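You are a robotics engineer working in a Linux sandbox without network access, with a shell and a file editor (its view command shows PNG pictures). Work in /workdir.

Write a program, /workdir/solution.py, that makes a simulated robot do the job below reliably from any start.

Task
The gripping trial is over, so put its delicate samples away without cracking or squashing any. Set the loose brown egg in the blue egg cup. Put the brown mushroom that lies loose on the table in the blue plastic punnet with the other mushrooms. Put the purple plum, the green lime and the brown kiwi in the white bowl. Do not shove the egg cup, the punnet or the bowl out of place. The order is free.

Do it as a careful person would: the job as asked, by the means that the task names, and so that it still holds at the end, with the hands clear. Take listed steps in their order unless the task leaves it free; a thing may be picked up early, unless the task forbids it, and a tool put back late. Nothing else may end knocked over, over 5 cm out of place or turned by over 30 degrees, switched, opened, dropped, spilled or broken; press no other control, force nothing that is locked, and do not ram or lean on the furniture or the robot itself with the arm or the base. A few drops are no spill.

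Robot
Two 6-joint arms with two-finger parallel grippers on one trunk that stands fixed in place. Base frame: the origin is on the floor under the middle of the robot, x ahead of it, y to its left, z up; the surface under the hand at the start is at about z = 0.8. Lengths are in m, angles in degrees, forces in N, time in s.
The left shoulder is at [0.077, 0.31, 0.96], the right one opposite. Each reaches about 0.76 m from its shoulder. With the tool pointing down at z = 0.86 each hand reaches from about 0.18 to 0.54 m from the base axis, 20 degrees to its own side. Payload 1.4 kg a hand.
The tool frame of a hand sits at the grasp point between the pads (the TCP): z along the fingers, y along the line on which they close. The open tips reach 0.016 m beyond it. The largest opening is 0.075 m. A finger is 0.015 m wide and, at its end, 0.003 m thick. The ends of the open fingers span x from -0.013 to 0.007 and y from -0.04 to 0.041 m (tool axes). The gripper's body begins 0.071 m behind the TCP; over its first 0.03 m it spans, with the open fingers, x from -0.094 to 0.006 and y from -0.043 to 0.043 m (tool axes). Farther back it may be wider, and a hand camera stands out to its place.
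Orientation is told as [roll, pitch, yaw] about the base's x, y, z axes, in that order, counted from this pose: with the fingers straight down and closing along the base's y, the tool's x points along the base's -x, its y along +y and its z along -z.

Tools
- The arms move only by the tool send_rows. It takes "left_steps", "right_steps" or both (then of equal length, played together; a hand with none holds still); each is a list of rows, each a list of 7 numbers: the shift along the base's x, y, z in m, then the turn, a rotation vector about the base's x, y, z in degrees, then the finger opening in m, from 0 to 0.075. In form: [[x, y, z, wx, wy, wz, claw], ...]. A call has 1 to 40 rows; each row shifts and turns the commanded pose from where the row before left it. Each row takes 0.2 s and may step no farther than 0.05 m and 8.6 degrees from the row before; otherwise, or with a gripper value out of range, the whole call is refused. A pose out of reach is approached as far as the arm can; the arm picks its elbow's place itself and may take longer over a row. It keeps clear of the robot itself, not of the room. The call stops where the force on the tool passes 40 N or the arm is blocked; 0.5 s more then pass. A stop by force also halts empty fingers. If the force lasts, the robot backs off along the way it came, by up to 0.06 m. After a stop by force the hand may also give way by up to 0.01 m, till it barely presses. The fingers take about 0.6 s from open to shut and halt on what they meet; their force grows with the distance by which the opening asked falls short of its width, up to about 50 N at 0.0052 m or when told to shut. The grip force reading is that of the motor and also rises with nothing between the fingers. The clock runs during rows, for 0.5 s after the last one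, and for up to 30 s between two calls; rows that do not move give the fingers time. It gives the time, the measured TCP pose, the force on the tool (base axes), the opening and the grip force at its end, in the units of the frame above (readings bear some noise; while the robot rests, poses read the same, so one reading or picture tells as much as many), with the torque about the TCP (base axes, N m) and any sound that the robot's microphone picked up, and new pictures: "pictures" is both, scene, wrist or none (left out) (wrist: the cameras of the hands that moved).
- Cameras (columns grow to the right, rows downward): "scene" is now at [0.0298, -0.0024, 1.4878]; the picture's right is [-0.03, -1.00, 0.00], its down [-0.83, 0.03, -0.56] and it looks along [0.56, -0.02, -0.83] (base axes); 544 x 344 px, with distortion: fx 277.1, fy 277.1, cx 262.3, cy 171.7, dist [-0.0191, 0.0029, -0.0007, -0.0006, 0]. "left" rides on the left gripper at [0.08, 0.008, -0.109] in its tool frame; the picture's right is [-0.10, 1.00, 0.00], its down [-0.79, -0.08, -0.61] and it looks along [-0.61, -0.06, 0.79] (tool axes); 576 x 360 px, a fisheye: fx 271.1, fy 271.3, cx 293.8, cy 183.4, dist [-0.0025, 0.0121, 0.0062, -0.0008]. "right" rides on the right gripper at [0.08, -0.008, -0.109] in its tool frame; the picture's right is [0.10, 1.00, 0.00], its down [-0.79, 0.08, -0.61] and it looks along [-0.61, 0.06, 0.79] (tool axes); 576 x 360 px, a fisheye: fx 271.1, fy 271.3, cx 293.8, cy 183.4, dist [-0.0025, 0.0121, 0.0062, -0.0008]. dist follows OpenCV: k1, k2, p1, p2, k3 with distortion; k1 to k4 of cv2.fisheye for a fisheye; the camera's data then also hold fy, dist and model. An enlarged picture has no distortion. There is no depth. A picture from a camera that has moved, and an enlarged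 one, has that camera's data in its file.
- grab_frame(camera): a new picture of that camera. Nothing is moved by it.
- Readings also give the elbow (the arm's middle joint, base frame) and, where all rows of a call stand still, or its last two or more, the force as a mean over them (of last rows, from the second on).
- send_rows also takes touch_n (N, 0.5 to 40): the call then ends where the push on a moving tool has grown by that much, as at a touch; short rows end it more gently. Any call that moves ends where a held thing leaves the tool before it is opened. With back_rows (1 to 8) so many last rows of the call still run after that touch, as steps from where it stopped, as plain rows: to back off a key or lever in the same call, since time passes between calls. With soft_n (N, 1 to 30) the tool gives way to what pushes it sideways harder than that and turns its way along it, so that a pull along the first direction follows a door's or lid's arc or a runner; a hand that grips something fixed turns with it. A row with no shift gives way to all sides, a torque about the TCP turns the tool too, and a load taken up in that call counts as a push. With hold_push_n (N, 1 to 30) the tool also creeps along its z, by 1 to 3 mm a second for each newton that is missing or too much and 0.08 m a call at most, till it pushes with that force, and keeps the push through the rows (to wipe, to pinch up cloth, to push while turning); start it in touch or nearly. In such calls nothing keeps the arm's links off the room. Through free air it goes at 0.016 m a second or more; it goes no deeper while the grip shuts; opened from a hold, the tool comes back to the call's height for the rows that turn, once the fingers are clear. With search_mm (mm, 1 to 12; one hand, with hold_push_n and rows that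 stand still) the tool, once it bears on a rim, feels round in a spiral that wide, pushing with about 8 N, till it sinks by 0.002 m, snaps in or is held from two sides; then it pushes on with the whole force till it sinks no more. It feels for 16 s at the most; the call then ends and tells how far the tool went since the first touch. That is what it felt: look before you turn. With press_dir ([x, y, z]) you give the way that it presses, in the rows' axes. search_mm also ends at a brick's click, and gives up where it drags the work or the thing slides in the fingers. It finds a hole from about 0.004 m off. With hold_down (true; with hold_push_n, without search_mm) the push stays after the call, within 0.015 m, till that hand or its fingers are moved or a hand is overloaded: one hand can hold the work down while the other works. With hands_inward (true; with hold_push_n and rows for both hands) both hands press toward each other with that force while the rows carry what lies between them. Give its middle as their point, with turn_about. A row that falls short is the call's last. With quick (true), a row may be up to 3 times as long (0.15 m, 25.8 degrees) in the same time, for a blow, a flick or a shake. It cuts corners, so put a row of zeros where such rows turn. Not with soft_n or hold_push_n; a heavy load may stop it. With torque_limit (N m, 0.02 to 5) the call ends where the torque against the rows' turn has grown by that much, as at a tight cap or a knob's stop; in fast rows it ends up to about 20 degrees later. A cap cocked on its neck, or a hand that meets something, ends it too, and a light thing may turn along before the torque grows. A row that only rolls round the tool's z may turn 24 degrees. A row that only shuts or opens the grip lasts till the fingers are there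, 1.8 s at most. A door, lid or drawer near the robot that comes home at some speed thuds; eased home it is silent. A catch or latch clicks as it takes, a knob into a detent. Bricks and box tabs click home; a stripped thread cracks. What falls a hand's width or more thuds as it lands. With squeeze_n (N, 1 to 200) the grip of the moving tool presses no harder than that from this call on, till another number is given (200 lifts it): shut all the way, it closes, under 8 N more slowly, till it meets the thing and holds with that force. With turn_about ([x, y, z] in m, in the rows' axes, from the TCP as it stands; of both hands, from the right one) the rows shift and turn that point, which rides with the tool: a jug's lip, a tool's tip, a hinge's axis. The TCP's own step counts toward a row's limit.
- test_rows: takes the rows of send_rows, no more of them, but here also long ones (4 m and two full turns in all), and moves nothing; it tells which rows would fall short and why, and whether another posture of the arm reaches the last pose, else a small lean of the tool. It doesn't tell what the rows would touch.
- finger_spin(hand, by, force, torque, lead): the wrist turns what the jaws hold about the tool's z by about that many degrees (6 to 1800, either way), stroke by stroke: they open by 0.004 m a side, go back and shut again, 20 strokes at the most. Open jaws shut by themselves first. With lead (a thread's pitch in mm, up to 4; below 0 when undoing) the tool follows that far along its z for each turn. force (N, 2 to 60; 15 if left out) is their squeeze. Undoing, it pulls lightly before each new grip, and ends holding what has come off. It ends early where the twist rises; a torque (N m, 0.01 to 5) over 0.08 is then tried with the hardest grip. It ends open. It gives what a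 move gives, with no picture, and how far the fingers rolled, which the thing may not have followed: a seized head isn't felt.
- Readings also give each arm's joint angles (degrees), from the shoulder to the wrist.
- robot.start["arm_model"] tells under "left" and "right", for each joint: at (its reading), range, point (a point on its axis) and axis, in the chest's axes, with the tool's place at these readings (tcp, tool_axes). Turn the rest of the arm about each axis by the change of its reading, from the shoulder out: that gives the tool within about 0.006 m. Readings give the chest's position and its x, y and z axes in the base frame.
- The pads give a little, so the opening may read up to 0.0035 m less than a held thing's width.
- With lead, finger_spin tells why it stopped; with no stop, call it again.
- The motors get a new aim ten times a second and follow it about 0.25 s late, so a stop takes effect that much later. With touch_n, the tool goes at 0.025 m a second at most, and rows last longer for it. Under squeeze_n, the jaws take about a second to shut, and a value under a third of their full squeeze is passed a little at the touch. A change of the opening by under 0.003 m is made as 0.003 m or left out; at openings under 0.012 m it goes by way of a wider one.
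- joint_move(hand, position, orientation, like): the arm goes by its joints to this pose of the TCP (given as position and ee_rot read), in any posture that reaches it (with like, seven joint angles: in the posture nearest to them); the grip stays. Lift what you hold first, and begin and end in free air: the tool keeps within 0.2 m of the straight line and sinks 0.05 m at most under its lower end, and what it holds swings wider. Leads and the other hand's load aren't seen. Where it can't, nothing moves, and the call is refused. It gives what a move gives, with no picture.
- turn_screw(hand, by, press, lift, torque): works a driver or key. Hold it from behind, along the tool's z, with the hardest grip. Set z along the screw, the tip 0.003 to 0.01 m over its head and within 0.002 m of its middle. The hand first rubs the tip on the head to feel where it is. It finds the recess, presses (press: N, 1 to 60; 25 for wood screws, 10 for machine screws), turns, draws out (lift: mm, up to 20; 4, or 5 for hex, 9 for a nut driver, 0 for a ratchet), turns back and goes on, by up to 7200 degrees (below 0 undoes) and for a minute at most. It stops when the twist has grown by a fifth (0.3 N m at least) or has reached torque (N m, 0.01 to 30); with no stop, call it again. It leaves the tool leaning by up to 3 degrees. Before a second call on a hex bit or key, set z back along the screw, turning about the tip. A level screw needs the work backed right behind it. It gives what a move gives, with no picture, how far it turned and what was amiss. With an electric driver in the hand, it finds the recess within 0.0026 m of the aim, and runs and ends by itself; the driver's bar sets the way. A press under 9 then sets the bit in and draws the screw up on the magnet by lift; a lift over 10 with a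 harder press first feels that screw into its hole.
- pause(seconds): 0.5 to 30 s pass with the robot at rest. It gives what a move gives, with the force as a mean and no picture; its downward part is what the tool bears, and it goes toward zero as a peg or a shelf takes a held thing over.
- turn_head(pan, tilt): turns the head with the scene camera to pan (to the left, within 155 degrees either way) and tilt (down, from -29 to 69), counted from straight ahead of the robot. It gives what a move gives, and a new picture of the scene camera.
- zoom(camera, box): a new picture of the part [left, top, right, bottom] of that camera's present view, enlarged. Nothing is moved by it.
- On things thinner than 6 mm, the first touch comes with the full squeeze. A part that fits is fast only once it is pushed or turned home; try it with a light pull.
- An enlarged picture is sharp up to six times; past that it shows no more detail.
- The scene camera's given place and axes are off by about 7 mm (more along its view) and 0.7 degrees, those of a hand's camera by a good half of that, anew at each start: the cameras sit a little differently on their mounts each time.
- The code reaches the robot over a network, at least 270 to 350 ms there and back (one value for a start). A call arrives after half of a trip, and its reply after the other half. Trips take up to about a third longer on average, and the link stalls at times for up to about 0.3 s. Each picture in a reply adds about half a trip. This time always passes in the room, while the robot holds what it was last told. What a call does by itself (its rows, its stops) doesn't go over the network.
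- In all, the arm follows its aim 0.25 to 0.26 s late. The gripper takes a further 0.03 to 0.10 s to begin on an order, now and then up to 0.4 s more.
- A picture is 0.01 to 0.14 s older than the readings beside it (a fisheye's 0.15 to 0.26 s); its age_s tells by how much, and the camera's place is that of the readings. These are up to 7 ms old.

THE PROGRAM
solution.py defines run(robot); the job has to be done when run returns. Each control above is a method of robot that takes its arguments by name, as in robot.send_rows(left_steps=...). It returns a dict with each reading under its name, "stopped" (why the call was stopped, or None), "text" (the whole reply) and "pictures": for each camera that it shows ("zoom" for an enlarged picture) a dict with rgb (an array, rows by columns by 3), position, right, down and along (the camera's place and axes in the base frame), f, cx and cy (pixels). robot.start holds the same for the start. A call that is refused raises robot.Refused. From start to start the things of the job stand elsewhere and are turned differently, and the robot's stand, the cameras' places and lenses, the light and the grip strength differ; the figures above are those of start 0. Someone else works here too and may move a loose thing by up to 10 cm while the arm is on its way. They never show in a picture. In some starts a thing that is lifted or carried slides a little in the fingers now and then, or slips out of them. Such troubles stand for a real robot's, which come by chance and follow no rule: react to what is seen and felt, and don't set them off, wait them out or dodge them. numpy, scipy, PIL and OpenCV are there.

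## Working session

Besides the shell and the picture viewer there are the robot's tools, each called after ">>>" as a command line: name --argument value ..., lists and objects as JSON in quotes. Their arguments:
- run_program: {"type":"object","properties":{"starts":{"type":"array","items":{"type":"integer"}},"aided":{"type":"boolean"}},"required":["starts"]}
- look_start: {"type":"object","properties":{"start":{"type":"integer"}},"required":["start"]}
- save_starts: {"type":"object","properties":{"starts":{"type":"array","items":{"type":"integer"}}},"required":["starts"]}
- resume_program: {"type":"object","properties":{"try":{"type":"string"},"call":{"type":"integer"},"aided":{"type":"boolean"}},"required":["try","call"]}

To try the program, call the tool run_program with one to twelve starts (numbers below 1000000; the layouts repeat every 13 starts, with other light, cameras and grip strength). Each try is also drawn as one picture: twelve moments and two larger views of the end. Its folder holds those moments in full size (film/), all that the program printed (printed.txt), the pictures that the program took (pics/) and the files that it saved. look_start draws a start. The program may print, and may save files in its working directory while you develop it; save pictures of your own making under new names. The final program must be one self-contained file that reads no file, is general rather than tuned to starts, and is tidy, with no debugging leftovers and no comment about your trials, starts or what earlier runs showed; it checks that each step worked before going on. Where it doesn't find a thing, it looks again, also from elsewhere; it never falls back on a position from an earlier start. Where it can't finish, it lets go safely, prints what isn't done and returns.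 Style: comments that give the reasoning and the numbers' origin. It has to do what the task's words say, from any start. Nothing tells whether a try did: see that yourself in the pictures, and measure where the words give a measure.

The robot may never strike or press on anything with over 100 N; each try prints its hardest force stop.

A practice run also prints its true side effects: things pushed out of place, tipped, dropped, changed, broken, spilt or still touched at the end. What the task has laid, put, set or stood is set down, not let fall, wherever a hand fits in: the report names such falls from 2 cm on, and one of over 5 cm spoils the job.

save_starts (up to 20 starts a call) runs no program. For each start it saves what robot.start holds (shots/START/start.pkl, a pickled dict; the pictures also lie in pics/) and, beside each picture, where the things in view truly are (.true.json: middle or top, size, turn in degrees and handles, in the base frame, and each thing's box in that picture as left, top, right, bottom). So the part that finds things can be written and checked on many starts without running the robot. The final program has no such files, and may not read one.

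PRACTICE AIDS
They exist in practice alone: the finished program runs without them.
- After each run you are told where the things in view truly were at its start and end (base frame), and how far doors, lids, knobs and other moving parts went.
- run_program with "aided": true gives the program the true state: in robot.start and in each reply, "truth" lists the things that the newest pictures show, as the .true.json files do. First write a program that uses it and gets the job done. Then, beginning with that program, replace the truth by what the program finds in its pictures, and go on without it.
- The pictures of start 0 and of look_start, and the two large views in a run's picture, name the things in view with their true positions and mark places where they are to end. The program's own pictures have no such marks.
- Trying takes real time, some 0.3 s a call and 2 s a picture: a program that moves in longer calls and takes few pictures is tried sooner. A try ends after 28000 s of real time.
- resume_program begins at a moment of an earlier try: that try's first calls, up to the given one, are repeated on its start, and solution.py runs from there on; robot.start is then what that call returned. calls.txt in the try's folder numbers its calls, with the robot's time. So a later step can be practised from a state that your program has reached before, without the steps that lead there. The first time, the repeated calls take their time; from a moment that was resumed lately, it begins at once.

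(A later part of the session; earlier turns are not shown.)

```bash
cd /workdir; cat > dev/ls.py <<'E'
import pickle,json,numpy as np
for s in range(9,20):
    d=pickle.load(open(f'shots/{s}/start.pkl','rb'))
    th={}
    for c in ['scene','left','right']:
        for t in json.load(open(f'shots/{s}/pics/000_{c}.true.json'))['things']:
            th[(t['name'],tuple(t['centre']))]=t
    p=d['pictures']['scene']
    print('==',s,d['left_position'],d['right_position'],d['head pan, tilt'],p['position'],p['f'],d['pictures']['left']['f'])
    for k,t in sorted(th.items()):
        if 'small' in t['name'] or 'white' in t['name']: continue
        if 'corners' in t:
            c=np.array(t['corners']);print('   ',t['name'],t['centre'],t['top_z'])
        elif 'size' in t: print('   ',t['name'],t['centre'],t['yaw'],t['tilt'])
        else: print(t)
E
python3 dev/ls.py
python3 - <<'E'
import pickle,cv2,numpy as np
ims=[]
for s in [0,4,7,11]:
    d=pickle.load(open(f'/workdir/shots/{s}/start.pkl','rb'))
    ims.append(np.hstack([d['pictures'][c]['rgb'][...,::-1] for c in ['left','right']]))
cv2.imwrite('/workdir/dev/m1.png',np.vstack(ims))
E
```

```text
== 9 [0.3001, 0.5658, 0.8883] [0.3974, -0.3007, 0.8845] [8.3, 51.4] [0.034  0.0116 1.4939] 290.1 271.1
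    brown mushroom [0.386, 0.092, 0.819] -98.0 0
    cereal bowl [0.495, -0.06, 0.834] -90.0 0
    egg [0.462, 0.287, 0.819] -23.0 98
    egg cup [0.417, 0.415, 0.831] -15.0 0
    kiwi [0.367, 0.011, 0.823] 0.847
{'name': 'left soft finger lower link', 'centre': [0.705, -0.603, 0.862], 'moves': 'turns', 'axis': [1.0, 0.0, 0.0], 'pivot': [0.705, -0.608, 0.851], 'now': -0.1, 'shut_open': [0.0, 40.0], 'box': [85, 288, 104, 309]}
{'name': 'left soft finger root', 'centre': [0.705, -0.603, 0.839], 'moves': 'turns', 'axis': [1.0, 0.0, 0.0], 'pivot': [0.705, -0.608, 0.828], 'now': -0.2, 'shut_open': [0.0, 40.0], 'box': [90, 277, 108, 296]}
{'name': 'left soft finger tip', 'centre': [0.705, -0.604, 0.908], 'moves': 'turns', 'axis': [1.0, 0.0, 0.0], 'pivot': [0.705, -0.608, 0.897], 'now': -0.0, 'shut_open': [0.0, 40.0], 'box': [74, 311, 92, 332]}
{'name': 'left soft finger upper link', 'centre': [0.705, -0.603, 0.885], 'moves': 'turns', 'axis': [1.0, 0.0, 0.0], 'pivot': [0.705, -0.608, 0.874], 'now': -0.1, 'shut_open': [0.0, 40.0], 'box': [78, 298, 99, 320]}
    lime [0.373, -0.223, 0.824] 0.847
    mushroom punnet [0.505, 0.169, 0.825] -90.0 0
    plum [0.497, -0.268, 0.827] 0.854
== 10 [0.3968, 0.2989, 0.8853] [0.3969, -0.2994, 0.8844] [-13.4, 60.0] [ 0.0228 -0.0164  1.4825] 221.4 271.1
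    brown mushroom [0.531, 0.016, 0.819] 12.0 0
    cereal bowl [0.672, -0.148, 0.834] -166.0 0
    egg [0.522, 0.222, 0.819] 10.0 102
    egg cup [0.644, 0.322, 0.831] -142.0 0
    kiwi [0.515, -0.067, 0.823] 0.847
    lime [0.477, -0.215, 0.824] 0.847
    mushroom punnet [0.683, 0.07, 0.825] -90.0 0
    plum [0.658, -0.352, 0.827] 0.854
== 11 [0.3975, 0.3, 0.8844] [0.3968, -0.2994, 0.8844] [-11.6, 55.9] [ 0.0281 -0.0152  1.4877] 257.5 271.1
    brown mushroom [0.474, 0.111, 0.819] -130.0 0
    cereal bowl [0.578, -0.16, 0.834] -90.0 0
    egg [0.613, 0.182, 0.825] -68.0 51
    egg cup [0.6, 0.29, 0.831] 50.0 0
    kiwi [0.448, -0.156, 0.823] 0.847
    lime [0.456, -0.344, 0.824] 0.847
    mushroom punnet [0.588, 0.069, 0.825] -90.0 0
    plum [0.561, -0.411, 0.827] 0.854
== 12 [0.3259, 0.5382, 0.8868] [0.3975, -0.3009, 0.8845] [-3.9, 60.4] [ 0.0241 -0.0048  1.482 ] 223.9 271.1
    brown mushroom [0.376, 0.091, 0.819] 5.0 0
    cereal bowl [0.6, -0.124, 0.834] 2.0 0
    egg [0.512, 0.29, 0.819] -53.0 98
    egg cup [0.592, 0.368, 0.831] 10.0 0
    kiwi [0.459, 0.047, 0.823] 0.847
    lime [0.462, -0.33, 0.824] 0.847
    mushroom punnet [0.593, 0.07, 0.825] -90.0 0
    plum [0.624, -0.33, 0.827] 0.854
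== 13 [0.3514, 0.5072, 0.8907] [0.3976, -0.3005, 0.8844] [2.0, 54.6] [0.0312 0.0026 1.4895] 269.7 271.1
    brown mushroom [0.377, 0.164, 0.819] -33.0 0
    cereal bowl [0.581, -0.185, 0.834] 90.0 0
    egg [0.486, 0.345, 0.819] 170.0 98
    egg cup [0.469, 0.204, 0.831] -169.0 0
    kiwi [0.404, -0.179, 0.823] 0.847
    lime [0.442, -0.404, 0.824] 0.847
    mushroom punnet [0.578, 0.07, 0.825] -90.0 0
    plum [0.553, -0.389, 0.827] 0.854
== 14 [0.3973, 0.2986, 0.8854] [0.3938, -0.2998, 0.8848] [8.7, 45.3] [0.0398 0.0132 1.5028] 235.8 271.1
    brown mushroom [0.554, 0.007, 0.819] 30.0 0
    cereal bowl [0.677, -0.11, 0.834] -90.0 0
    egg [0.606, 0.235, 0.819] 65.0 98
    egg cup [0.597, 0.389, 0.831] -69.0 0
    kiwi [0.502, -0.09, 0.823] 0.847
    lime [0.586, -0.282, 0.824] 0.847
    mushroom punnet [0.687, 0.12, 0.825] -90.0 0
    plum [0.641, -0.36, 0.827] 0.854
== 15 [0.3163, 0.5466, 0.8876] [0.3977, -0.2973, 0.8843] [11.7, 47.2] [0.0374 0.0173 1.4998] 224.1 271.1
    brown mushroom [0.421, 0.125, 0.819] -179.0 0
    cereal bowl [0.632, -0.064, 0.834] 2.0 0
    egg [0.507, 0.402, 0.819] -163.0 109
    egg cup [0.618, 0.268, 0.831] 53.0 0
    kiwi [0.505, 0.064, 0.823] 0.847
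    lime [0.662, -0.272, 0.824] 0.847
    mushroom punnet [0.624, 0.12, 0.825] -90.0 0
    plum [0.577, -0.343, 0.827] 0.854
== 16 [0.3983, 0.2994, 0.8855] [0.3938, -0.3, 0.8847] [-4.2, 51.4] [ 0.0346 -0.006   1.494 ] 225.9 271.1
    brown mushroom [0.525, 0.214, 0.819] -180.0 0
    cereal bowl [0.63, -0.079, 0.834] -90.0 0
    egg [0.626, 0.366, 0.82] -94.0 94
    egg cup [0.639, 0.443, 0.831] -119.0 0
    kiwi [0.513, 0.046, 0.823] 0.847
    lime [0.505, -0.101, 0.824] 0.847
    mushroom punnet [0.64, 0.151, 0.825] -90.0 0
    plum [0.664, -0.316, 0.827] 0.854
== 17 [0.3971, 0.3012, 0.8848] [0.3947, -0.3006, 0.8841] [4.1, 49.2] [0.0368 0.006  1.497 ] 242.3 271.1
    brown mushroom [0.435, 0.277, 0.819] -5.0 0
    cereal bowl [0.53, -0.09, 0.834] 90.0 0
    egg [0.412, 0.438, 0.819] -73.0 102
    egg cup [0.432, 0.351, 0.831] -112.0 0
    kiwi [0.395, 0.055, 0.823] 0.847
    lime [0.468, -0.334, 0.824] 0.847
    mushroom punnet [0.54, 0.153, 0.825] -90.0 0
    plum [0.505, -0.223, 0.827] 0.854
== 18 [0.3964, 0.3001, 0.8855] [0.3974, -0.2997, 0.8844] [11.7, 49.2] [0.0353 0.0168 1.497 ] 261.4 271.1
    brown mushroom [0.497, 0.241, 0.819] -6.0 0
    cereal bowl [0.574, -0.047, 0.834] 67.0 0
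    egg [0.47, 0.333, 0.819] 2.0 102
    egg cup [0.667, 0.366, 0.831] 27.0 0
    kiwi [0.451, 0.124, 0.823] 0.847
    lime [0.475, -0.242, 0.824] 0.847
    mushroom punnet [0.622, 0.17, 0.825] -90.0 0
    plum [0.666, -0.333, 0.827] 0.854
== 19 [0.3463, 0.5141, 0.8873] [0.3982, -0.3001, 0.8845] [4.5, 54.5] [0.0311 0.0062 1.4896] 269.8 271.1
    brown mushroom [0.451, 0.044, 0.819] 145.0 0
    cereal bowl [0.58, -0.144, 0.834] -90.0 0
    egg [0.468, 0.318, 0.819] -148.0 102
    egg cup [0.618, 0.282, 0.831] 63.0 0
    kiwi [0.434, -0.121, 0.823] 0.847
    lime [0.541, -0.379, 0.824] 0.847
    mushroom punnet [0.59, 0.086, 0.825] -90.0 0
    plum [0.631, -0.36, 0.827] 0.854
```

View /workdir/dev/m1.png

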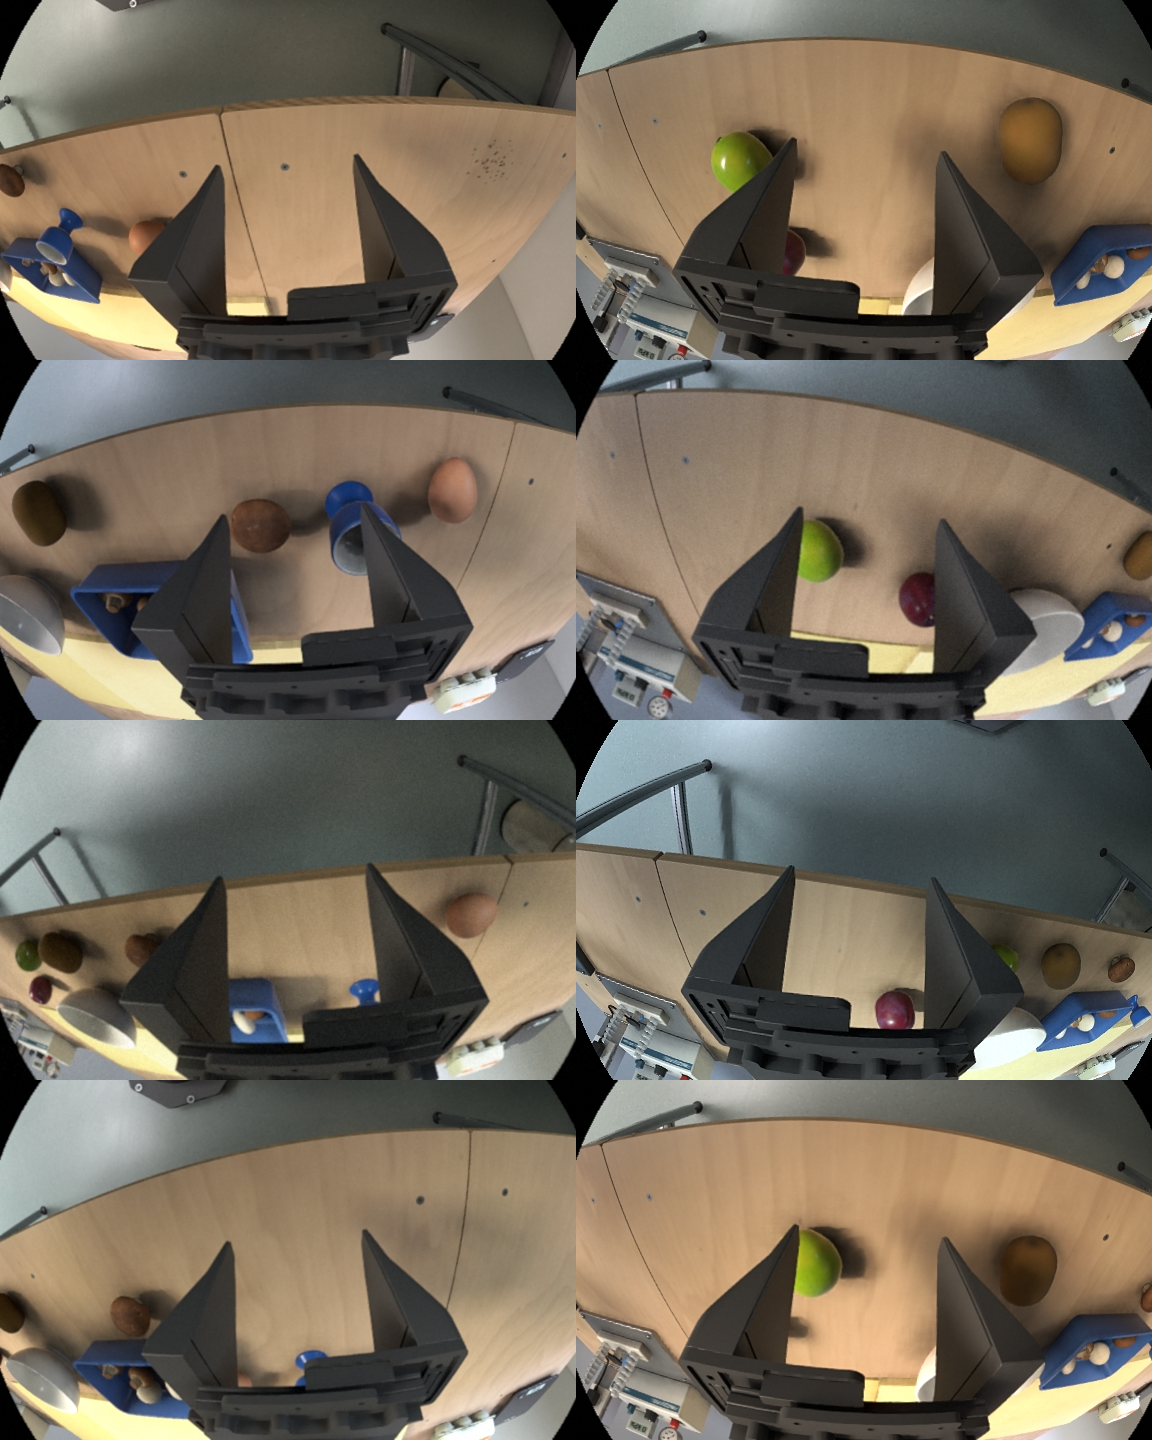

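```bash
cd /workdir
cat > solution.py <<'E'
import numpy as np, pickle
from scipy.spatial.transform import Rotation as Rot
R0=np.diag([-1.,1,-1])
def rot(e): return Rot.from_euler('xyz',e,degrees=True).as_matrix()@R0
def run(robot):
    log=[]
    st=robot.start
    print([k for k in st], type(st.get('truth')))
    cmd={h:(np.array(st[h+'_position']),rot(st[h+'_ee_rot'])) for h in('left','right')}
    def go(t,pics='none',op=0.075,**kw):
        n=1;d={}
        for h,(p,e) in t.items():
            dp=np.array(p)-cmd[h][0]; w=Rot.from_matrix(rot(e)@cmd[h][1].T).as_rotvec(degrees=True)
            d[h]=(dp,w); n=max(n,int(np.ceil(np.linalg.norm(dp)/0.03)),int(np.ceil(np.linalg.norm(w)/7)))
            cmd[h]=(np.array(p),rot(e))
        a={h+'_steps':[[*map(float,dp/n),*map(float,w/n),op]]*n for h,(dp,w) in d.items()}
        r=robot.send_rows(**a,pictures=pics,**kw)
        for h,(p,e) in t.items():
            print(round(r['time'],2),h,p,e,'err',np.round((np.array(r[h+'_position'])-p)*1000,1),np.round(np.array(r[h+'_ee_rot'])-e,1),r[h+'_ft_force'],r['stopped'])
        log.append(('go',t,r)); return r
    r=go({'left':(cmd['left'][0]+[0,0,.1],[0,0,0]),'right':(cmd['right'][0]+[0,0,.1],[0,0,0])})
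    print(r['text'])
    r=go({'left':([0.25,0.6,1.0],[0,0,50]),'right':([0.25,-0.6,1.0],[0,0,-50])},'scene')
    r=robot.turn_head(pan=0,tilt=55);log.append(('head',None,r));print(r['text'])
    for box in ([110,100,290,220],[260,100,440,220],[150,150,240,207]):
        r=robot.zoom(camera='scene',box=box);log.append(('zoom',box,r));print(r['text'])
        print({k:(v if k!='rgb' else v.shape) for k,v in r['pictures']['zoom'].items()})
    for p,e in [([0.40,0.3,0.98],[0,0,0]),([0.45,0.25,0.93],[0,0,0]),([0.45,0.25,0.93],[0,-20,0]),([0.5,0.2,0.93],[0,-30,-10]),([0.6,0.1,0.95],[0,-45,-20]),([0.45,0.25,0.93],[0,0,60]),([0.45,0.25,0.93],[0,0,0]),([0.45,0.25,0.93],[0,0,-60]),([0.45,0.25,0.93],[0,0,0])]:
        r=go({'left':(p,e)},'wrist')
        r=robot.pause(seconds=0.5); print('   after',r['left_position'],r['left_ee_rot'],r['left_ft_force'])
        r=robot.grab_frame(camera='left');log.append(('grab',None,r))
    for i in range(4): go({'left':([0.45+0.002*(i+1),0.25,0.93],[0,0,0])})
    for i in range(4): go({'left':([0.458,0.25+0.002*(i+1),0.93],[0,0,0])})
    for i in range(4): go({'left':([0.458,0.258,0.93+0.002*(i+1)],[0,0,0])})
    for i in range(6): go({'left':([0.458,0.258,0.938-0.002*(i+1)],[0,0,0])})
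    r=robot.zoom(camera='left',box=[200,100,400,225]);log.append(('zoom',None,r));print(r['text'])
    print({k:(v if k!='rgb' else v.shape) for k,v in r['pictures']['zoom'].items()})
    print(robot.test_rows(left_steps=[[0.3,0,0,0,0,0,0.075]]))
    pickle.dump(log,open('log.pkl','wb'))
E
```

```text
(no output)
```

>>> run_program --starts '[0]' --aided true

```text
start 0: the program ran to its end; ended at 67 s after 53 calls; force stops 0; side effects: none; picture: runs/002_start0/film.png
truly, at the start (base frame, m): egg middle [0.486, 0.345, 0.819], turned 170.0 degrees; egg cup middle [0.469, 0.204, 0.831], turned -169.0 degrees; brown mushroom middle [0.377, 0.164, 0.819], turned -33.0 degrees; mushroom punnet middle [0.578, 0.07, 0.825], turned -90.0 degrees; plum middle [0.553, -0.389, 0.827]; cereal bowl middle [0.581, -0.185, 0.834], turned 90.0 degrees; lime middle [0.442, -0.404, 0.824]; kiwi middle [0.404, -0.179, 0.823]; small brown mushroom middle [0.553, 0.009, 0.821], turned -50.0 degrees; small brown mushroom middle [0.583, 0.045, 0.82], turned 42.0 degrees; white mushroom middle [0.62, 0.04, 0.818], turned -132.0 degrees; small brown mushroom middle [0.556, 0.133, 0.82], turned 109.0 degrees
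truly, at the end (base frame, m): egg middle [0.486, 0.345, 0.819], turned 170.0 degrees; egg cup middle [0.469, 0.204, 0.831], turned -169.0 degrees; brown mushroom middle [0.377, 0.164, 0.819], turned -33.0 degrees; mushroom punnet middle [0.578, 0.07, 0.825], turned -90.0 degrees; plum middle [0.553, -0.389, 0.827]; cereal bowl middle [0.581, -0.185, 0.834], turned 90.0 degrees; lime middle [0.442, -0.404, 0.824]; kiwi middle [0.404, -0.179, 0.823]; small brown mushroom middle [0.556, 0.133, 0.82], turned 109.0 degrees; white mushroom middle [0.598, 0.105, 0.819], turned 10.0 degrees; small brown mushroom middle [0.583, 0.045, 0.82], turned 42.0 degrees; small brown mushroom middle [0.553, 0.009, 0.821], turned -50.0 degrees; white mushroom middle [0.62, 0.04, 0.818], turned -132.0 degrees
truly, parts that move: force gauge slides from 0 (shut) to 65 (open) mm: -0 at the start, -0 to -0 on the way, -0 at the end
), 'along': array([ 0.6168, -0.0597, -0.7848]), 'f': 719.6, 'cx': 268.2, 'cy': 349.8, 'age_s': 0.177, 'rgb': (576, 576, 3)}
{'stopped': None, 'text': 'left hand would fall short: row 1 (row 1: joint 4 at its end (1 is at the shoulder); short by 0.262 m and 0.0 degrees; no clear posture reaches the last pose from here)', 'left hand would fall short': 'row 1 (row 1: joint 4 at its end (1 is at the shoulder); short by 0.262 m and 0.0 degrees; no clear posture reaches the last pose from here)', 'truth': [{'name': 'egg', 'centre': [0.486, 0.345, 0.819], 'size': [0.043, 0.043, 0.057], 'yaw': 170.0, 'tilt': 98, 'foot_top_z': [0.788, 0.851]}, {'name': 'egg cup', 'centre': [0.469, 0.204, 0.831], 'size': [0.05, 0.05, 0.062], 'yaw': -169.0, 'tilt': 0, 'foot_top_z': [0.8, 0.862]}, {'name': 'brown mushroom', 'centre': [0.377, 0.164, 0.819], 'size': [0.049, 0.048, 0.038],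 'yaw': -33.0, 'tilt': 0, 'foot_top_z': [0.8, 0.838]}, {'name': 'mushroom punnet', 'centre': [0.578, 0.07, 0.825], 'size': [0.18, 0.13, 0.05], 'yaw': -90.0, 'tilt': 0, 'foot_top_z': [0.8, 0.85]}, {'name': 'plum', 'centre': [0.553, -0.389, 0.827], 'corners': [[0.569, -0.37, 0.823], [0.536, -0.37, 0.819], [0.535, -0.408, 0.829], [0.568, -0.408, 0.834]], 'top_z': 0.854}, {'name': 'cereal bowl', 'centre': [0.581, -0.185, 0.834], 'size': [0.15, 0.148, 0.068], 'yaw': 90.0, 'tilt': 0, 'foot_top_z': [0.8, 0.868]}, {'name': 'lime', 'centre': [0.442, -0.404, 0.824], 'corners': [[0.47, -0.403, 0.821], [0.451, -0.378, 0.82], [0.415, -0.404, 0.826], [0.435, -0.43, 0.819]], 'top_z': 0.847}, {'name': 'kiwi', 'centre': [0.404, -0.179, 0.823], 'corners': [[0.437, -0.187, 0.822], [0.421, -0.151, 0.821], [0.371, -0.173, 0.82], [0.388, -0.207, 0.82]], 'top_z': 0.847}, {'name': 'small brown mushroom', 'centre': [0.556, 0.133, 0.82], 'size': [0.042, 0.045, 0.034], 'yaw': 109.0, 'tilt': 52, 'foot_top_z': [0.785, 0.855]}, {'name': 'white mushroom', 'centre': [0.598, 0.105, 0.819], 'size': [0.043, 0.041, 0.033], 'yaw': 10.0, 'tilt': 55, 'foot_top_z': [0.79, 0.848]}, {'name': 'small brown mushroom', 'centre': [0.583, 0.045, 0.82], 'size': [0.04, 0.041, 0.032], 'yaw': 42.0, 'tilt': 161, 'foot_top_z': [0.797, 0.843]}, {'name': 'small brown mushroom', 'centre': [0.553, 0.009, 0.821], 'size': [0.045, 0.044, 0.035], 'yaw': -50.0, 'tilt': 166, 'foot_top_z': [0.798, 0.844]}, {'name': 'white mushroom', 'centre': [0.62, 0.04, 0.818], 'size': [0.039, 0.038, 0.03], 'yaw': -132.0, 'tilt': 53, 'foot_top_z': [0.791, 0.845]}], 'pictures': {}}
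```

```bash
cd /workdir; ls runs/002_start0 runs/002_start0/pics | head -70 | tr '\n' ' '; cut -c1-330 runs/002_start0/printed.txt | head -100
```

```text
runs/002_start0: calls.txt film film.png log.pkl pics printed.txt solution.py  runs/002_start0/pics: 000_left.json 000_left.png 000_right.json 000_right.png 000_scene.json 000_scene.png 002_scene.json 002_scene.png 003_scene.json 003_scene.png 004_zoom.json 004_zoom.png 005_zoom.json 005_zoom.png 006_zoom.json 006_zoom.png 007_left.json 007_left.png 010_left.json 010_left.png 011_left.json 011_left.png 013_left.json 013_left.png 014_left.json 014_left.png 017_left.json 017_left.png 018_left.json 018_left.png 021_left.json 021_left.png 022_left.json 022_left.png 024_left.json 024_left.png 025_left.json 025_left.png 028_left.json 028_left.png 029_left.json 029_left.png 032_left.json 032_left.png 033_left.json 033_left.png 035_left.json 035_left.png 037_left.json 037_left.png 039_left.json 039_left.png 062_zoom.json 062_zoom.png ['stopped', 'text', 'time', 'left_position', 'left_ee_rot', 'left_ft_force', 'left_moment', 'left_opening', 'left_grasp_force', 'left_joint angles', 'left_elbow', 'right_position', 'right_ee_rot', 'right_ft_force', 'right_moment', 'right_opening', 'right_grasp_force', 'right_joint angles', 'right_elbow', 'chest position', 'chest
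1.5 left [0.3517 0.5072 0.9916] [0, 0, 0] err [-2.6 -1.  -5. ] [0.  0.7 0. ] [-4.0, -2.9, -3.3] None
1.5 right [ 0.3976 -0.3028  0.9847] [0, 0, 0] err [-0.1 -0.1 -1.9] [-0.1  0.5  0. ] [-2.3, 0.1, -1.8] None
time: 1.5
left_position: [0.3491, 0.5062, 0.9866]
left_ee_rot: [0.0, 0.7, 0.0]
left_ft_force: [-4.0, -2.9, -3.3]
left_moment: [0.08, -0.04, 0.08]
left_opening: 0.0749
left_grasp_force: 0.2
left_joint angles: [-31.6, 28.1, 0.0, 68.0, 84.5, 90.3, -31.6]
left_elbow: [0.1829, 0.3761, 1.193]
right_position: [0.3975, -0.3029, 0.9828]
right_ee_rot: [-0.1, 0.5, 0.0]
right_ft_force: [-2.3, 0.1, -1.8]
right_moment: [-0.06, 0.01, -0.04]
right_opening: 0.0749
right_grasp_force: 0.1
right_joint angles: [-0.4, 25.2, 0.0, 73.1, 82.2, 90.1, -0.3]
right_elbow: [0.1919, -0.3011, 1.199]
left joints allow a turn about the tool's z of: [80.0, -160.0]
right joints allow a turn about the tool's z of: [120.0, -120.0]
chest position: [0.0001, 0.0, 0.9601]
chest axes: [[1.0, 0.0, 0.0], [0.0, 1.0, 0.0], [0.0, 0.0, 1.0]]
head pan, tilt: [-1.8, 55.8]
4.8 left [0.25, 0.6, 1.0] [0, 0, 50] err [-0.8 -2.4  0.1] [ 0.4 -0.2 -0.4] [-2.8, -3.4, -3.2] None
4.8 right [0.25, -0.6, 1.0] [0, 0, -50] err [-1.1  0.9  0.9] [-0.1 -0.5  0.1] [-4.2, 9.5, -5.1] None
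time: 6.3
left_position: [0.2492, 0.5977, 1.0001]
left_ee_rot: [0.4, -0.2, 49.7]
left_ft_force: [-2.3, -4.9, -2.9]
left_moment: [0.01, -0.05, -0.03]
left_opening: 0.0749
left_grasp_force: 0.1
left_joint angles: [-56.5, 29.0, 0.0, 63.4, 87.4, 90.4, -6.9]
left_elbow: [0.142, 0.423, 1.1909]
right_position: [0.2496, -0.5994, 1.0013]
right_ee_rot: [-0.1, -0.6, -49.8]
right_ft_force: [-2.9, 3.9, -2.7]
right_moment: [-0.08, 0.01, -0.02]
right_opening: 0.0749
right_grasp_force: 0.0
right_joint angles: [-56.8, 29.2, 0.0, 62.8, 87.4, 90.0, -6.9]
right_elbow: [0.141, -0.4239, 1.1911]
chest position: [0.0001, 0.0, 0.9601]
chest axes: [[1.0, 0.0, 0.0], [0.0, 1.0, 0.0], [0.0, 0.0, 1.0]]
head pan, tilt: [-0.1, 55.0]
2.86 times; it has an f, cx and cy of its own
{'position': array([ 3.0800e-02, -1.0000e-04,  1.4889e+00]), 'right': array([-0.0013, -1.    ,  0.    ]), 'down': array([-0.8192,  0.0011, -0.5735]), 'along': array([ 5.735e-01, -7.000e-04, -8.192e-01]), 'f': 793.4, 'cx': 451.5, 'cy': 206.3, 'age_s': 0.043, 'rgb': (346, 544, 3)}
2.86 times; it has an f, cx and cy of its own
{'position': array([ 3.0800e-02, -1.0000e-04,  1.4889e+00]), 'right': array([-0.0013, -1.    ,  0.    ]), 'down': array([-0.8192,  0.0011, -0.5735]), 'along': array([ 5.735e-01, -7.000e-04, -8.192e-01]), 'f': 791.2, 'cx': 19.0, 'cy': 206.2, 'age_s': 0.049, 'rgb': (346, 544, 3)}
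6.03 times; it has an f, cx and cy of its own
{'position': array([ 3.0800e-02, -1.0000e-04,  1.4889e+00]), 'right': array([-0.0013, -1.    ,  0.    ]), 'down': array([-0.8192,  0.0011, -0.5735]), 'along': array([ 5.735e-01, -7.000e-04, -8.192e-01]), 'f': 1669.6, 'cx': 678.5, 'cy': 131.3, 'age_s': 0.035, 'rgb': (346, 544, 3)}
11.3 left [0.4, 0.3, 0.98] [0, 0, 0] err [-4.2  1.4  1.8] [-0.2 -0.1 -0.3] [-6.0, 1.1, -2.7] None
   after [0.3959, 0.301, 0.9818] [-0.2, -0.2, -0.4] [-3.4, -0.5, -2.1]
14.9 left [0.45, 0.25, 0.93] [0, 0, 0] err [-4.4  2.4 -0.3] [-0.3  0.3 -0.3] [-6.4, 0.8, -0.2] None
   after [0.4461, 0.2522, 0.9296] [-0.3, 0.1, -0.3] [-5.4, 1.2, -1.2]
18.2 left [0.45, 0.25, 0.93] [0, -20, 0] err [ 1.2 -0.4 -3.7] [-0.1  0.1 -0.1] [8.4, 0.1, 2.0] None
   after [0.4508, 0.2496, 0.9257] [-0.1, -19.8, -0.1] [4.1, -0.8, 0.9]
21.8 left [0.5, 0.2, 0.93] [0, -30, -10] err [-6.1  3.4  0.1] [0.  0.6 0.4] [-6.9, 2.5, -1.4] None
   after [0.4954, 0.2032, 0.93] [0.0, -29.6, -9.7] [-4.0, 0.6, -1.6]
25.7 left [0.6, 0.1, 0.95] [0, -45, -20] err [-5.6  3.7  1. ] [-0.1  0.4  0.6] [-10.3, 3.3, -2.4] None
   after [0.5945, 0.1037, 0.9512] [-0.1, -44.6, -19.4] [-6.2, 2.1, -1.9]
31.2 left [0.45, 0.25, 0.93] [0, 0, 60] err [ 2.8 -1.1 -4.2] [ 0.3 -0.2 -0.5] [5.5, -0.6, 1.8] None
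   after [0.4528, 0.249, 0.9258] [0.3, -0.2, 59.5] [5.3, 0.5, 1.2]
35.9 left [0.45, 0.25, 0.93] [0, 0, 0] err [ 0.1 -0.6  1.7] [ 0.1 -0.1  0.4] [2.0, 0.6, 0.9] None
   after [0.4503, 0.2494, 0.9315] [0.1, -0.1, 0.4] [-2.3, 1.4, 0.1]
40.6 left [0.45, 0.25, 0.93] [0, 0, -60] err [ 0.4 -0.4 -4. ] [-0.4  0.5  0.5] [5.8, -0.9, 0.4] None
   after [0.4504, 0.2495, 0.9259] [-0.4, 0.5, -59.5] [5.2, -1.0, 1.1]
45.3 left [0.45, 0.25, 0.93] [0, 0, 0] err [-2.2 -2.   1.5] [ 0.  -0.2 -0.7] [-5.2, 0.3, -1.7] None
   after [0.4478, 0.248, 0.9315] [0.0, -0.3, -0.7] [-4.2, 0.5, -1.1]
48.2 left [0.452, 0.25, 0.93] [0, 0, 0] err [-2.1 -1.9  1.3] [ 0.  -0.1 -0.6] [-11.1, 2.1, -1.9] None
49.4 left [0.454, 0.25, 0.93] [0, 0, 0] err [-2.9 -1.8  2.1] [ 0.  -0.3 -0.6] [-7.8, 0.0, -2.8] None
50.6 left [0.456, 0.25, 0.93] [0, 0, 0] err [-1.3 -2.3  2.5] [ 0.  -0.4 -0.6] [-10.5, 1.0, -2.5] None
51.6 left [0.458, 0.25, 0.93] [0, 0, 0] err [-0.8 -2.4  2.9] [ 0.  -0.4 -0.6] [-5.7, 0.7, -1.7] None
52.7 left [0.458, 0.252, 0.93] [0, 0, 0] err [-0.4 -2.   2.6] [ 0.  -0.4 -0.3] [-10.6, 0.3, -2.5] None
53.8 left [0.458, 0.254, 0.93] [0, 0, 0] err [-0.5 -2.4  2.9] [ 0.  -0.4 -0.1] [-3.8, -0.8, -1.9] None
54.9 left [0.458, 0.256, 0.93] [0, 0, 0] err [-0.1 -2.6  2.8] [ 0.  -0.4  0. ] [3.1, -1.0, 1.9] None
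55.9 left [0.458, 0.258, 0.93] [0, 0, 0] err [-0.1 -2.5  2.4] [ 0.  -0.4  0. ] [6.5, -1.1, 1.9] None
57.0 left [0.458, 0.258, 0.932] [0, 0, 0] err [-0.3 -2.3  0.1] [ 0.  -0.4  0. ] [2.5, -0.6, 1.1] None
58.0 left [0.458, 0.258, 0.934] [0, 0, 0] err [-1.4 -2.3 -0.5] [0. 0. 0.] [-5.2, -0.2, -2.5] None
59.1 left [0.458, 0.258, 0.936] [0, 0, 0] err [-1.6 -2.3 -1.2] [0.  0.1 0. ] [-3.6, -0.3, -1.5] None
60.2 left [0.458, 0.258, 0.9380000000000001] [0, 0, 0] err [-0.4 -1.8  0.1] [ 0.  -0.2  0. ] [-4.7, 0.1, -1.5] None
61.2 left [0.458, 0.258, 0.9359999999999999] [0, 0, 0] err [-0.3 -1.8  2.1] [ 0.  -0.2  0. ] [-4.6, 0.2, -1.3] None
62.2 left [0.458, 0.258, 0.9339999999999999] [0, 0, 0] err [ 0.6 -2.   3.6] [ 0.  -0.5  0. ] [1.0, -0.5, 1.6] None
63.2 left [0.458, 0.258, 0.9319999999999999] [0, 0, 0] err [ 0.2 -2.   3.3] [ 0.  -0.4  0. ] [2.1, -0.5, 2.3] None
64.3 left [0.458, 0.258, 0.9299999999999999] [0, 0, 0] err [ 0.8 -2.   4.5] [ 0.  -0.5  0. ] [1.1, -0.9, 0.9] None
65.4 left [0.458, 0.258, 0.9279999999999999] [0, 0, 0] err [ 0.5 -1.8  3.5] [ 0.  -0.4  0. ] [-5.6, -0.3, -1.2] None
66.4 left [0.458, 0.258, 0.9259999999999999] [0, 0, 0] err [ 0.9 -1.7  4.5] [ 0.  -0.6  0. ] [3.4, -1.2, 2.0] None
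2.65 times; it has an f, cx and cy of its own
{'position': array([0.3784, 0.2651, 1.0391]), 'right': array([9.690e-02, 9.953e-01, 4.000e-04]), 'down': array([ 0.7812, -0.0763,  0.6197]), 'along': array([ 0.6168, -0.0597, -0.7848]), 'f': 719.6, 'cx': 268.2, 'cy': 349.8, 'age_s': 0.177, 'rgb': (576, 576, 3)}
{'stopped': None, 'text': 'left hand would fall short: row 1 (row 1: joint 4 at its end (1 is at the shoulder); short by 0.262 m and 0.0 degrees; no clear posture reaches the last pose from here)', 'left hand would fall short': 'row 1 (row 1: joint 4 at its end (1 is at the shoulder); short by 0.262 m and 0.0 degrees; no clear p
```

```bash
cd /workdir; python3 - <<'E'
import cv2,numpy as np
d='runs/002_start0/pics/'
a=[cv2.imread(d+f) for f in ['003_scene.png','004_zoom.png','005_zoom.png','006_zoom.png']]
a=[x[:344] for x in a]
b=[cv2.resize(cv2.imread(d+f),(544,340)) for f in ['010_left.png','013_left.png','021_left.png','024_left.png']]
cv2.imwrite('dev/m1.png',np.vstack([np.hstack(a[:2]),np.hstack(a[2:]),np.hstack(b[:2]),np.hstack(b[2:])]))
E
```

```text
(no output)
```

View /workdir/dev/m1.png

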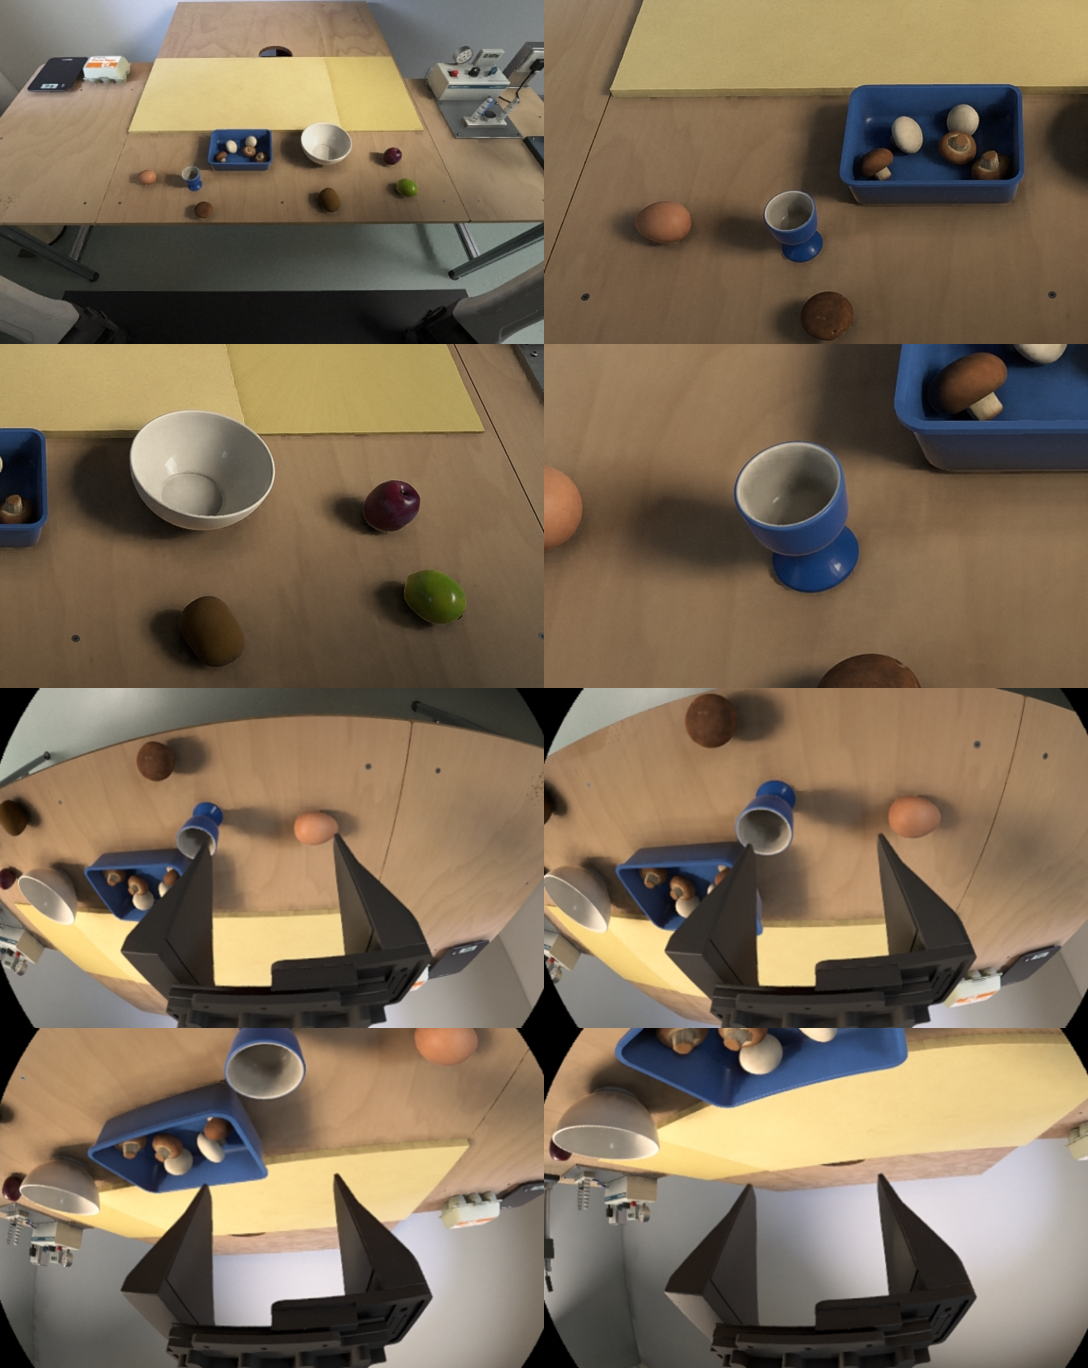

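```bash
cd /workdir; cat > dev/cal1.py <<'E'
import pickle,numpy as np,cv2,json
from scipy.optimize import least_squares
from scipy.spatial.transform import Rotation as Rot
log=pickle.load(open('runs/002_start0/log.pkl','rb'))
for k,a,r in log:
    if k=='grab':
        print([ (t['name'],t.get('box')) for t in r['truth'] if t.get('box')][:8], list(r.keys())[:6])
E
python3 dev/cal1.py; cat runs/002_start0/calls.txt | head -12
```

```text
[] ['stopped', 'text', 'taken', 'truth', 'pictures']
[] ['stopped', 'text', 'taken', 'truth', 'pictures']
[] ['stopped', 'text', 'taken', 'truth', 'pictures']
[] ['stopped', 'text', 'taken', 'truth', 'pictures']
[] ['stopped', 'text', 'taken', 'truth', 'pictures']
[] ['stopped', 'text', 'taken', 'truth', 'pictures']
[] ['stopped', 'text', 'taken', 'truth', 'pictures']
[] ['stopped', 'text', 'taken', 'truth', 'pictures']
[] ['stopped', 'text', 'taken', 'truth', 'pictures']
1 1.5 s send_rows
2 4.8 s send_rows
3 6.3 s turn_head
4 6.9 s zoom
5 7.4 s zoom
6 7.9 s zoom
7 11.3 s send_rows
8 12.9 s pause
9 13.3 s grab_frame
10 14.9 s send_rows
11 16.4 s pause
12 16.6 s grab_frame
```

```bash
cd /workdir; cat > dev/kin.py <<'E'
import numpy as np
from scipy.spatial.transform import Rotation as Rot
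DOWN=np.diag([-1.,1,-1]); UP=np.array([0,0,1.])
def tool_axes(e): return Rot.from_euler('xyz',e,degrees=True).as_matrix()@DOWN
def unit(v):
    v=np.asarray(v,float); return v/np.linalg.norm(v,axis=-1,keepdims=True)
class Arm:
    def __init__(self,model,chest):
        p=np.array(model['point'])+chest; ax=np.array(model['axis']); R=np.array(model['tool_axes']).T
        self.base=np.array([p[0,0],p[0,1],p[1,2]])
        self.reach0=np.linalg.norm(p[1,:2]-p[0,:2])
        self.upper=np.linalg.norm(p[3]-p[1]); self.fore=np.linalg.norm(p[4]-p[3])
        wrist=p[6]+ax[6]*np.dot(p[5]-p[6],ax[6])
        self.neck=np.linalg.norm(wrist-p[4])
        self.tcp=R.T@(np.array(model['tcp'])+chest-wrist)
        bend=np.degrees(np.arccos(np.dot(unit(p[3]-p[1]),unit(p[4]-p[3]))))
        self.kink=model['at'][3]-bend
        r=np.array(model['range'],float)
        self.lo=np.array([-140,r[1,0],self.kink+10,r[4,0],r[5,0]-90,r[6,0]]); self.hi=np.array([140,r[1,1],r[3,1],r[4,1],r[5,1]-90,r[6,1]])
    def joints(self,P,R):
        w=P-R@self.tcp-self.base
        az=np.arctan2(w[...,1],w[...,0]); o=np.zeros_like(az)
        u=np.stack([np.cos(az),np.sin(az),o],-1); n=np.cross(UP,u)
        z=R[...,2]; x=R[...,0]
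        side=np.arcsin(np.clip((z*n).sum(-1),-1,1))
        t=np.arctan2((z*u).sum(-1),z[...,2])%(2*np.pi)
        kr=np.hypot(w[...,0],w[...,1])-self.reach0-self.neck*np.sin(t); kz=w[...,2]-self.neck*np.cos(t)
        c=(kr**2+kz**2-self.upper**2-self.fore**2)/(2*self.upper*self.fore)
        b=np.arccos(np.clip(c,-1,1))
        a=np.arctan2(kr,kz)-np.arctan2(self.fore*np.sin(b),self.upper+self.fore*np.cos(b))
        x0=np.cos(t)[...,None]*u-np.sin(t)[...,None]*UP
        roll=np.arctan2((x*np.cross(z,x0)).sum(-1),(x*x0).sum(-1))
        k=np.radians(self.kink)
        return np.degrees(np.stack([az,a,b+k,t-a-b-k,side,roll],-1))
    def margin(self,P,R):
        q=self.joints(P,R); return np.minimum(q-self.lo,self.hi-q).min(-1)
    def pose(self,q):
        az,a,b,c,side,roll=np.radians(q); k=np.radians(self.kink)
        u=np.array([np.cos(az),np.sin(az),0]); n=np.cross(UP,u)
        d=lambda t: np.sin(t)*u+np.cos(t)*UP
        t=a+b+c
        w=self.base+self.reach0*u+self.upper*d(a)+self.fore*d(a+b-k)+self.neck*d(t)
        z=np.cos(side)*d(t)+np.sin(side)*n; x0=d(t+np.pi/2)
        x=np.cos(roll)*x0+np.sin(roll)*np.cross(z,x0)
        R=np.stack([x,np.cross(z,x),z],1)
        return w+R@self.tcp,R
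E
cat > dev/t.py <<'E'
import sys;sys.path.insert(0,'dev')
from kin import *
import pickle
np.set_printoptions(precision=4,suppress=True,linewidth=150)
st=pickle.load(open('shots/0/start.pkl','rb'))
A={h:Arm(st['arm_model'][h],np.array(st['chest position'])) for h in('left','right')}
print(vars(A['left']));print(vars(A['right']))
log=pickle.load(open('runs/002_start0/log.pkl','rb'))
for k,a,r in log[:22]:
    if k=='go':
        P=np.array(r['left_position']);R=tool_axes(r['left_ee_rot'])
        q=A['left'].joints(P,R);P2,R2=A['left'].pose(q)
        print(q.round(1),r['left_joint angles'],np.abs(P2-P).max().round(6),np.abs(R2-R).max().round(6))
cam=np.array([0.03,0,1.489])
for P in ([0.42,0.05,1.05],[0.35,0.05,1.1],[0.45,0.0,1.1]):
  P=np.array(P);v=unit(P-cam)
  for name,ax,sg in (('y',1,1),('y',1,-1),('x',0,1),('x',0,-1)):
    best=[]
    for ang in range(0,360,10):
        a=unit(np.cross(v,UP));b=np.cross(v,a);z=np.cos(np.radians(ang))*a+np.sin(np.radians(ang))*b
        R=np.stack([np.cross(sg*v,z),sg*v,z],1) if ax==1 else np.stack([sg*v,np.cross(z,sg*v),z],1)
        best.append((A['left'].margin(P,R).round(),ang,A['left'].joints(P,R).round()))
    print(P,name,sg,max(best,key=lambda t:t[0]))
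E
python3 dev/t.py
```

```text
{'base': array([0.0601, 0.3   , 0.9601]), 'reach0': np.float64(0.020014244927051346), 'upper': np.float64(0.2640376867040007), 'fore': np.float64(0.25223659528307946), 'neck': np.float64(0.07394640042459205), 'tcp': array([0.0439, 0.    , 0.1663]), 'kink': np.float64(13.737783904642), 'lo': array([-140.    ,  -88.    ,   23.7378,  -88.    ,  -88.    , -118.    ]), 'hi': array([140., 118., 175.,  88.,  88., 118.])}
{'base': array([ 0.0601, -0.3   ,  0.9601]), 'reach0': np.float64(0.020000249998437525), 'upper': np.float64(0.26399232943401973), 'fore': np.float64(0.2522420464553838), 'neck': np.float64(0.07397829553322449), 'tcp': array([ 0.044 , -0.    ,  0.1662]), 'kink': np.float64(13.758124806250436), 'lo': array([-140.    ,  -88.    ,   23.7581,  -88.    ,  -88.    , -118.    ]), 'hi': array([140., 118., 175.,  88.,  88., 118.])}
[31.6 28.  68.2 84.4  0.4 31.6] [-31.6, 28.1, 0.0, 68.0, 84.5, 90.3, -31.6] 0.0 0.0
[56.5 28.9 63.5 87.3  0.4  6.9] [-56.5, 29.0, 0.0, 63.4, 87.4, 90.4, -6.9] 0.0 0.0
[ 0.3 24.1 74.9 80.9 -0.2  0.6] [-0.3, 24.2, 0.0, 74.7, 81.0, 89.8, -0.6] 0.0 0.0
[-6.2 37.6 66.1 76.6 -0.3 -5.9] [6.2, 37.6, 0.0, 66.1, 76.6, 89.7, 5.9] 0.0 0.0
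[-7.6 18.9 94.6 46.8  2.4 -7.1] [7.6, 18.9, 0.0, 94.5, 46.8, 92.5, 7.1] 0.0 0.0
[-12.9  21.5  92.5  36.7   1.6  -2.9] [12.9, 21.4, 0.0, 92.5, 36.6, 91.7, 2.9] 0.0 0.0
[-20.3  37.3  70.3  27.8   0.5  -0.6] [20.3, 37.4, 0.0, 70.1, 27.9, 90.5, 0.6] 0.0 0.0
[ -2.   33.1  74.1  73.    0.3 -61.5] [2.0, 33.1, 0.0, 74.0, 73.1, 90.3, 61.5] 0.0 0.0
[-6.7 38.5 64.1 77.4  0.1 -7.1] [6.6, 38.6, 0.0, 63.9, 77.5, 90.1, 7.0] 0.0 0.0
[-12.1  35.3  70.7  74.7   0.1  47.4] [12.1, 35.3, 0.0, 70.7, 74.7, 90.1, -47.4] 0.0 0.0
[0.42 0.05 1.05] y 1 (np.float64(18.0), 0, array([-12.,  16., 120., -46., -70., -48.]))
[0.42 0.05 1.05] y -1 (np.float64(-4.0), 350, array([-20.,  20., 145., -87., -55., 122.]))
[0.42 0.05 1.05] x 1 (np.float64(21.0), 0, array([-16.,   4., 134., -48., -67.,  42.]))
[0.42 0.05 1.05] x -1 (np.float64(12.0), 20, array([-12.,  31.,  87.,  46., -76., -67.]))
[0.35 0.05 1.1 ] y 1 (np.float64(31.0), 350, array([-16.,  -5., 140., -56., -57., -60.]))
[0.35 0.05 1.1 ] y -1 (np.float64(-2.0), 340, array([-32.,  -2., 160., -83., -32., 120.]))
[0.35 0.05 1.1 ] x 1 (np.float64(28.0), 0, array([-21., -18., 140., -32., -60.,  40.]))
[0.35 0.05 1.1 ] x -1 (np.float64(13.0), 20, array([-14.,  10., 106.,  34., -75., -82.]))
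[0.45 0.   1.1 ] y 1 (np.float64(24.0), 350, array([-18.,  23., 107., -58., -64., -59.]))
[0.45 0.   1.1 ] y -1 (np.float64(-1.0), 340, array([-26.,  26., 130., -87., -48., 119.]))
[0.45 0.   1.1 ] x 1 (np.float64(28.0), 350, array([-22.,  12., 122., -59., -60.,  34.]))
[0.45 0.   1.1 ] x -1 (np.float64(13.0), 20, array([-17.,  49.,  43.,  75., -75., -58.]))
```

```bash
cd /workdir; cat dev/kin.py > solution.py; cat >> solution.py <<'E'
import pickle
def run(robot):
    log=[]
    st=robot.start
    A={h:Arm(st['arm_model'][h],np.array(st['chest position'])) for h in('left','right')}
    cmd={h:(np.array(st[h+'_position']),tool_axes(st[h+'_ee_rot'])) for h in('left','right')}
    def go(h,P,R,op=0.075):
        q0=A[h].joints(*cmd[h]);q1=A[h].joints(np.array(P),R)
        n=int(max(np.abs(q1-q0).sum()/9,2))
        rows=[]
        for i in range(1,n+1):
            p,r=A[h].pose(q0+(q1-q0)*i/n)
            rows.append([*map(float,p-cmd[h][0]),*map(float,Rot.from_matrix(r@cmd[h][1].T).as_rotvec(degrees=True)),op]);cmd[h]=(p,r)
        for i in range(0,n,40): r=robot.send_rows(**{h+'_steps':rows[i:i+40]})
        print(r['time'],r[h+'_position'],P,r['stopped'],r[h+'_opening'])
        return r
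    for h,s in (('left',1),('right',-1)):
        go(h,cmd[h][0]+[0,0,0.09],cmd[h][1])
    go('right',[0.25,-0.6,1.0],tool_axes([0,-10,-50]))
    cam=np.array([0.03,0,1.489]);P=np.array([0.38,-0.02,1.1]);v=unit(P+[0,0.08,0]-cam)
    go('left',[0.4,0.3,1.1],tool_axes([0,-50,0]))
    for ax in (1,0):
        a=unit(np.cross(v,UP));z=a
        R=np.stack([np.cross(v,z),v,z],1) if ax==1 else np.stack([v,np.cross(z,v),z],1)
        for op in (0.075,0.045):
            r=go('left',P,R,op);r=robot.pause(seconds=1)
            z=robot.zoom(camera='scene',box=[60,60,340,280]);log.append((r,z))
    pickle.dump(log,open('log.pkl','wb'))
E
```

```text
(no output)
```

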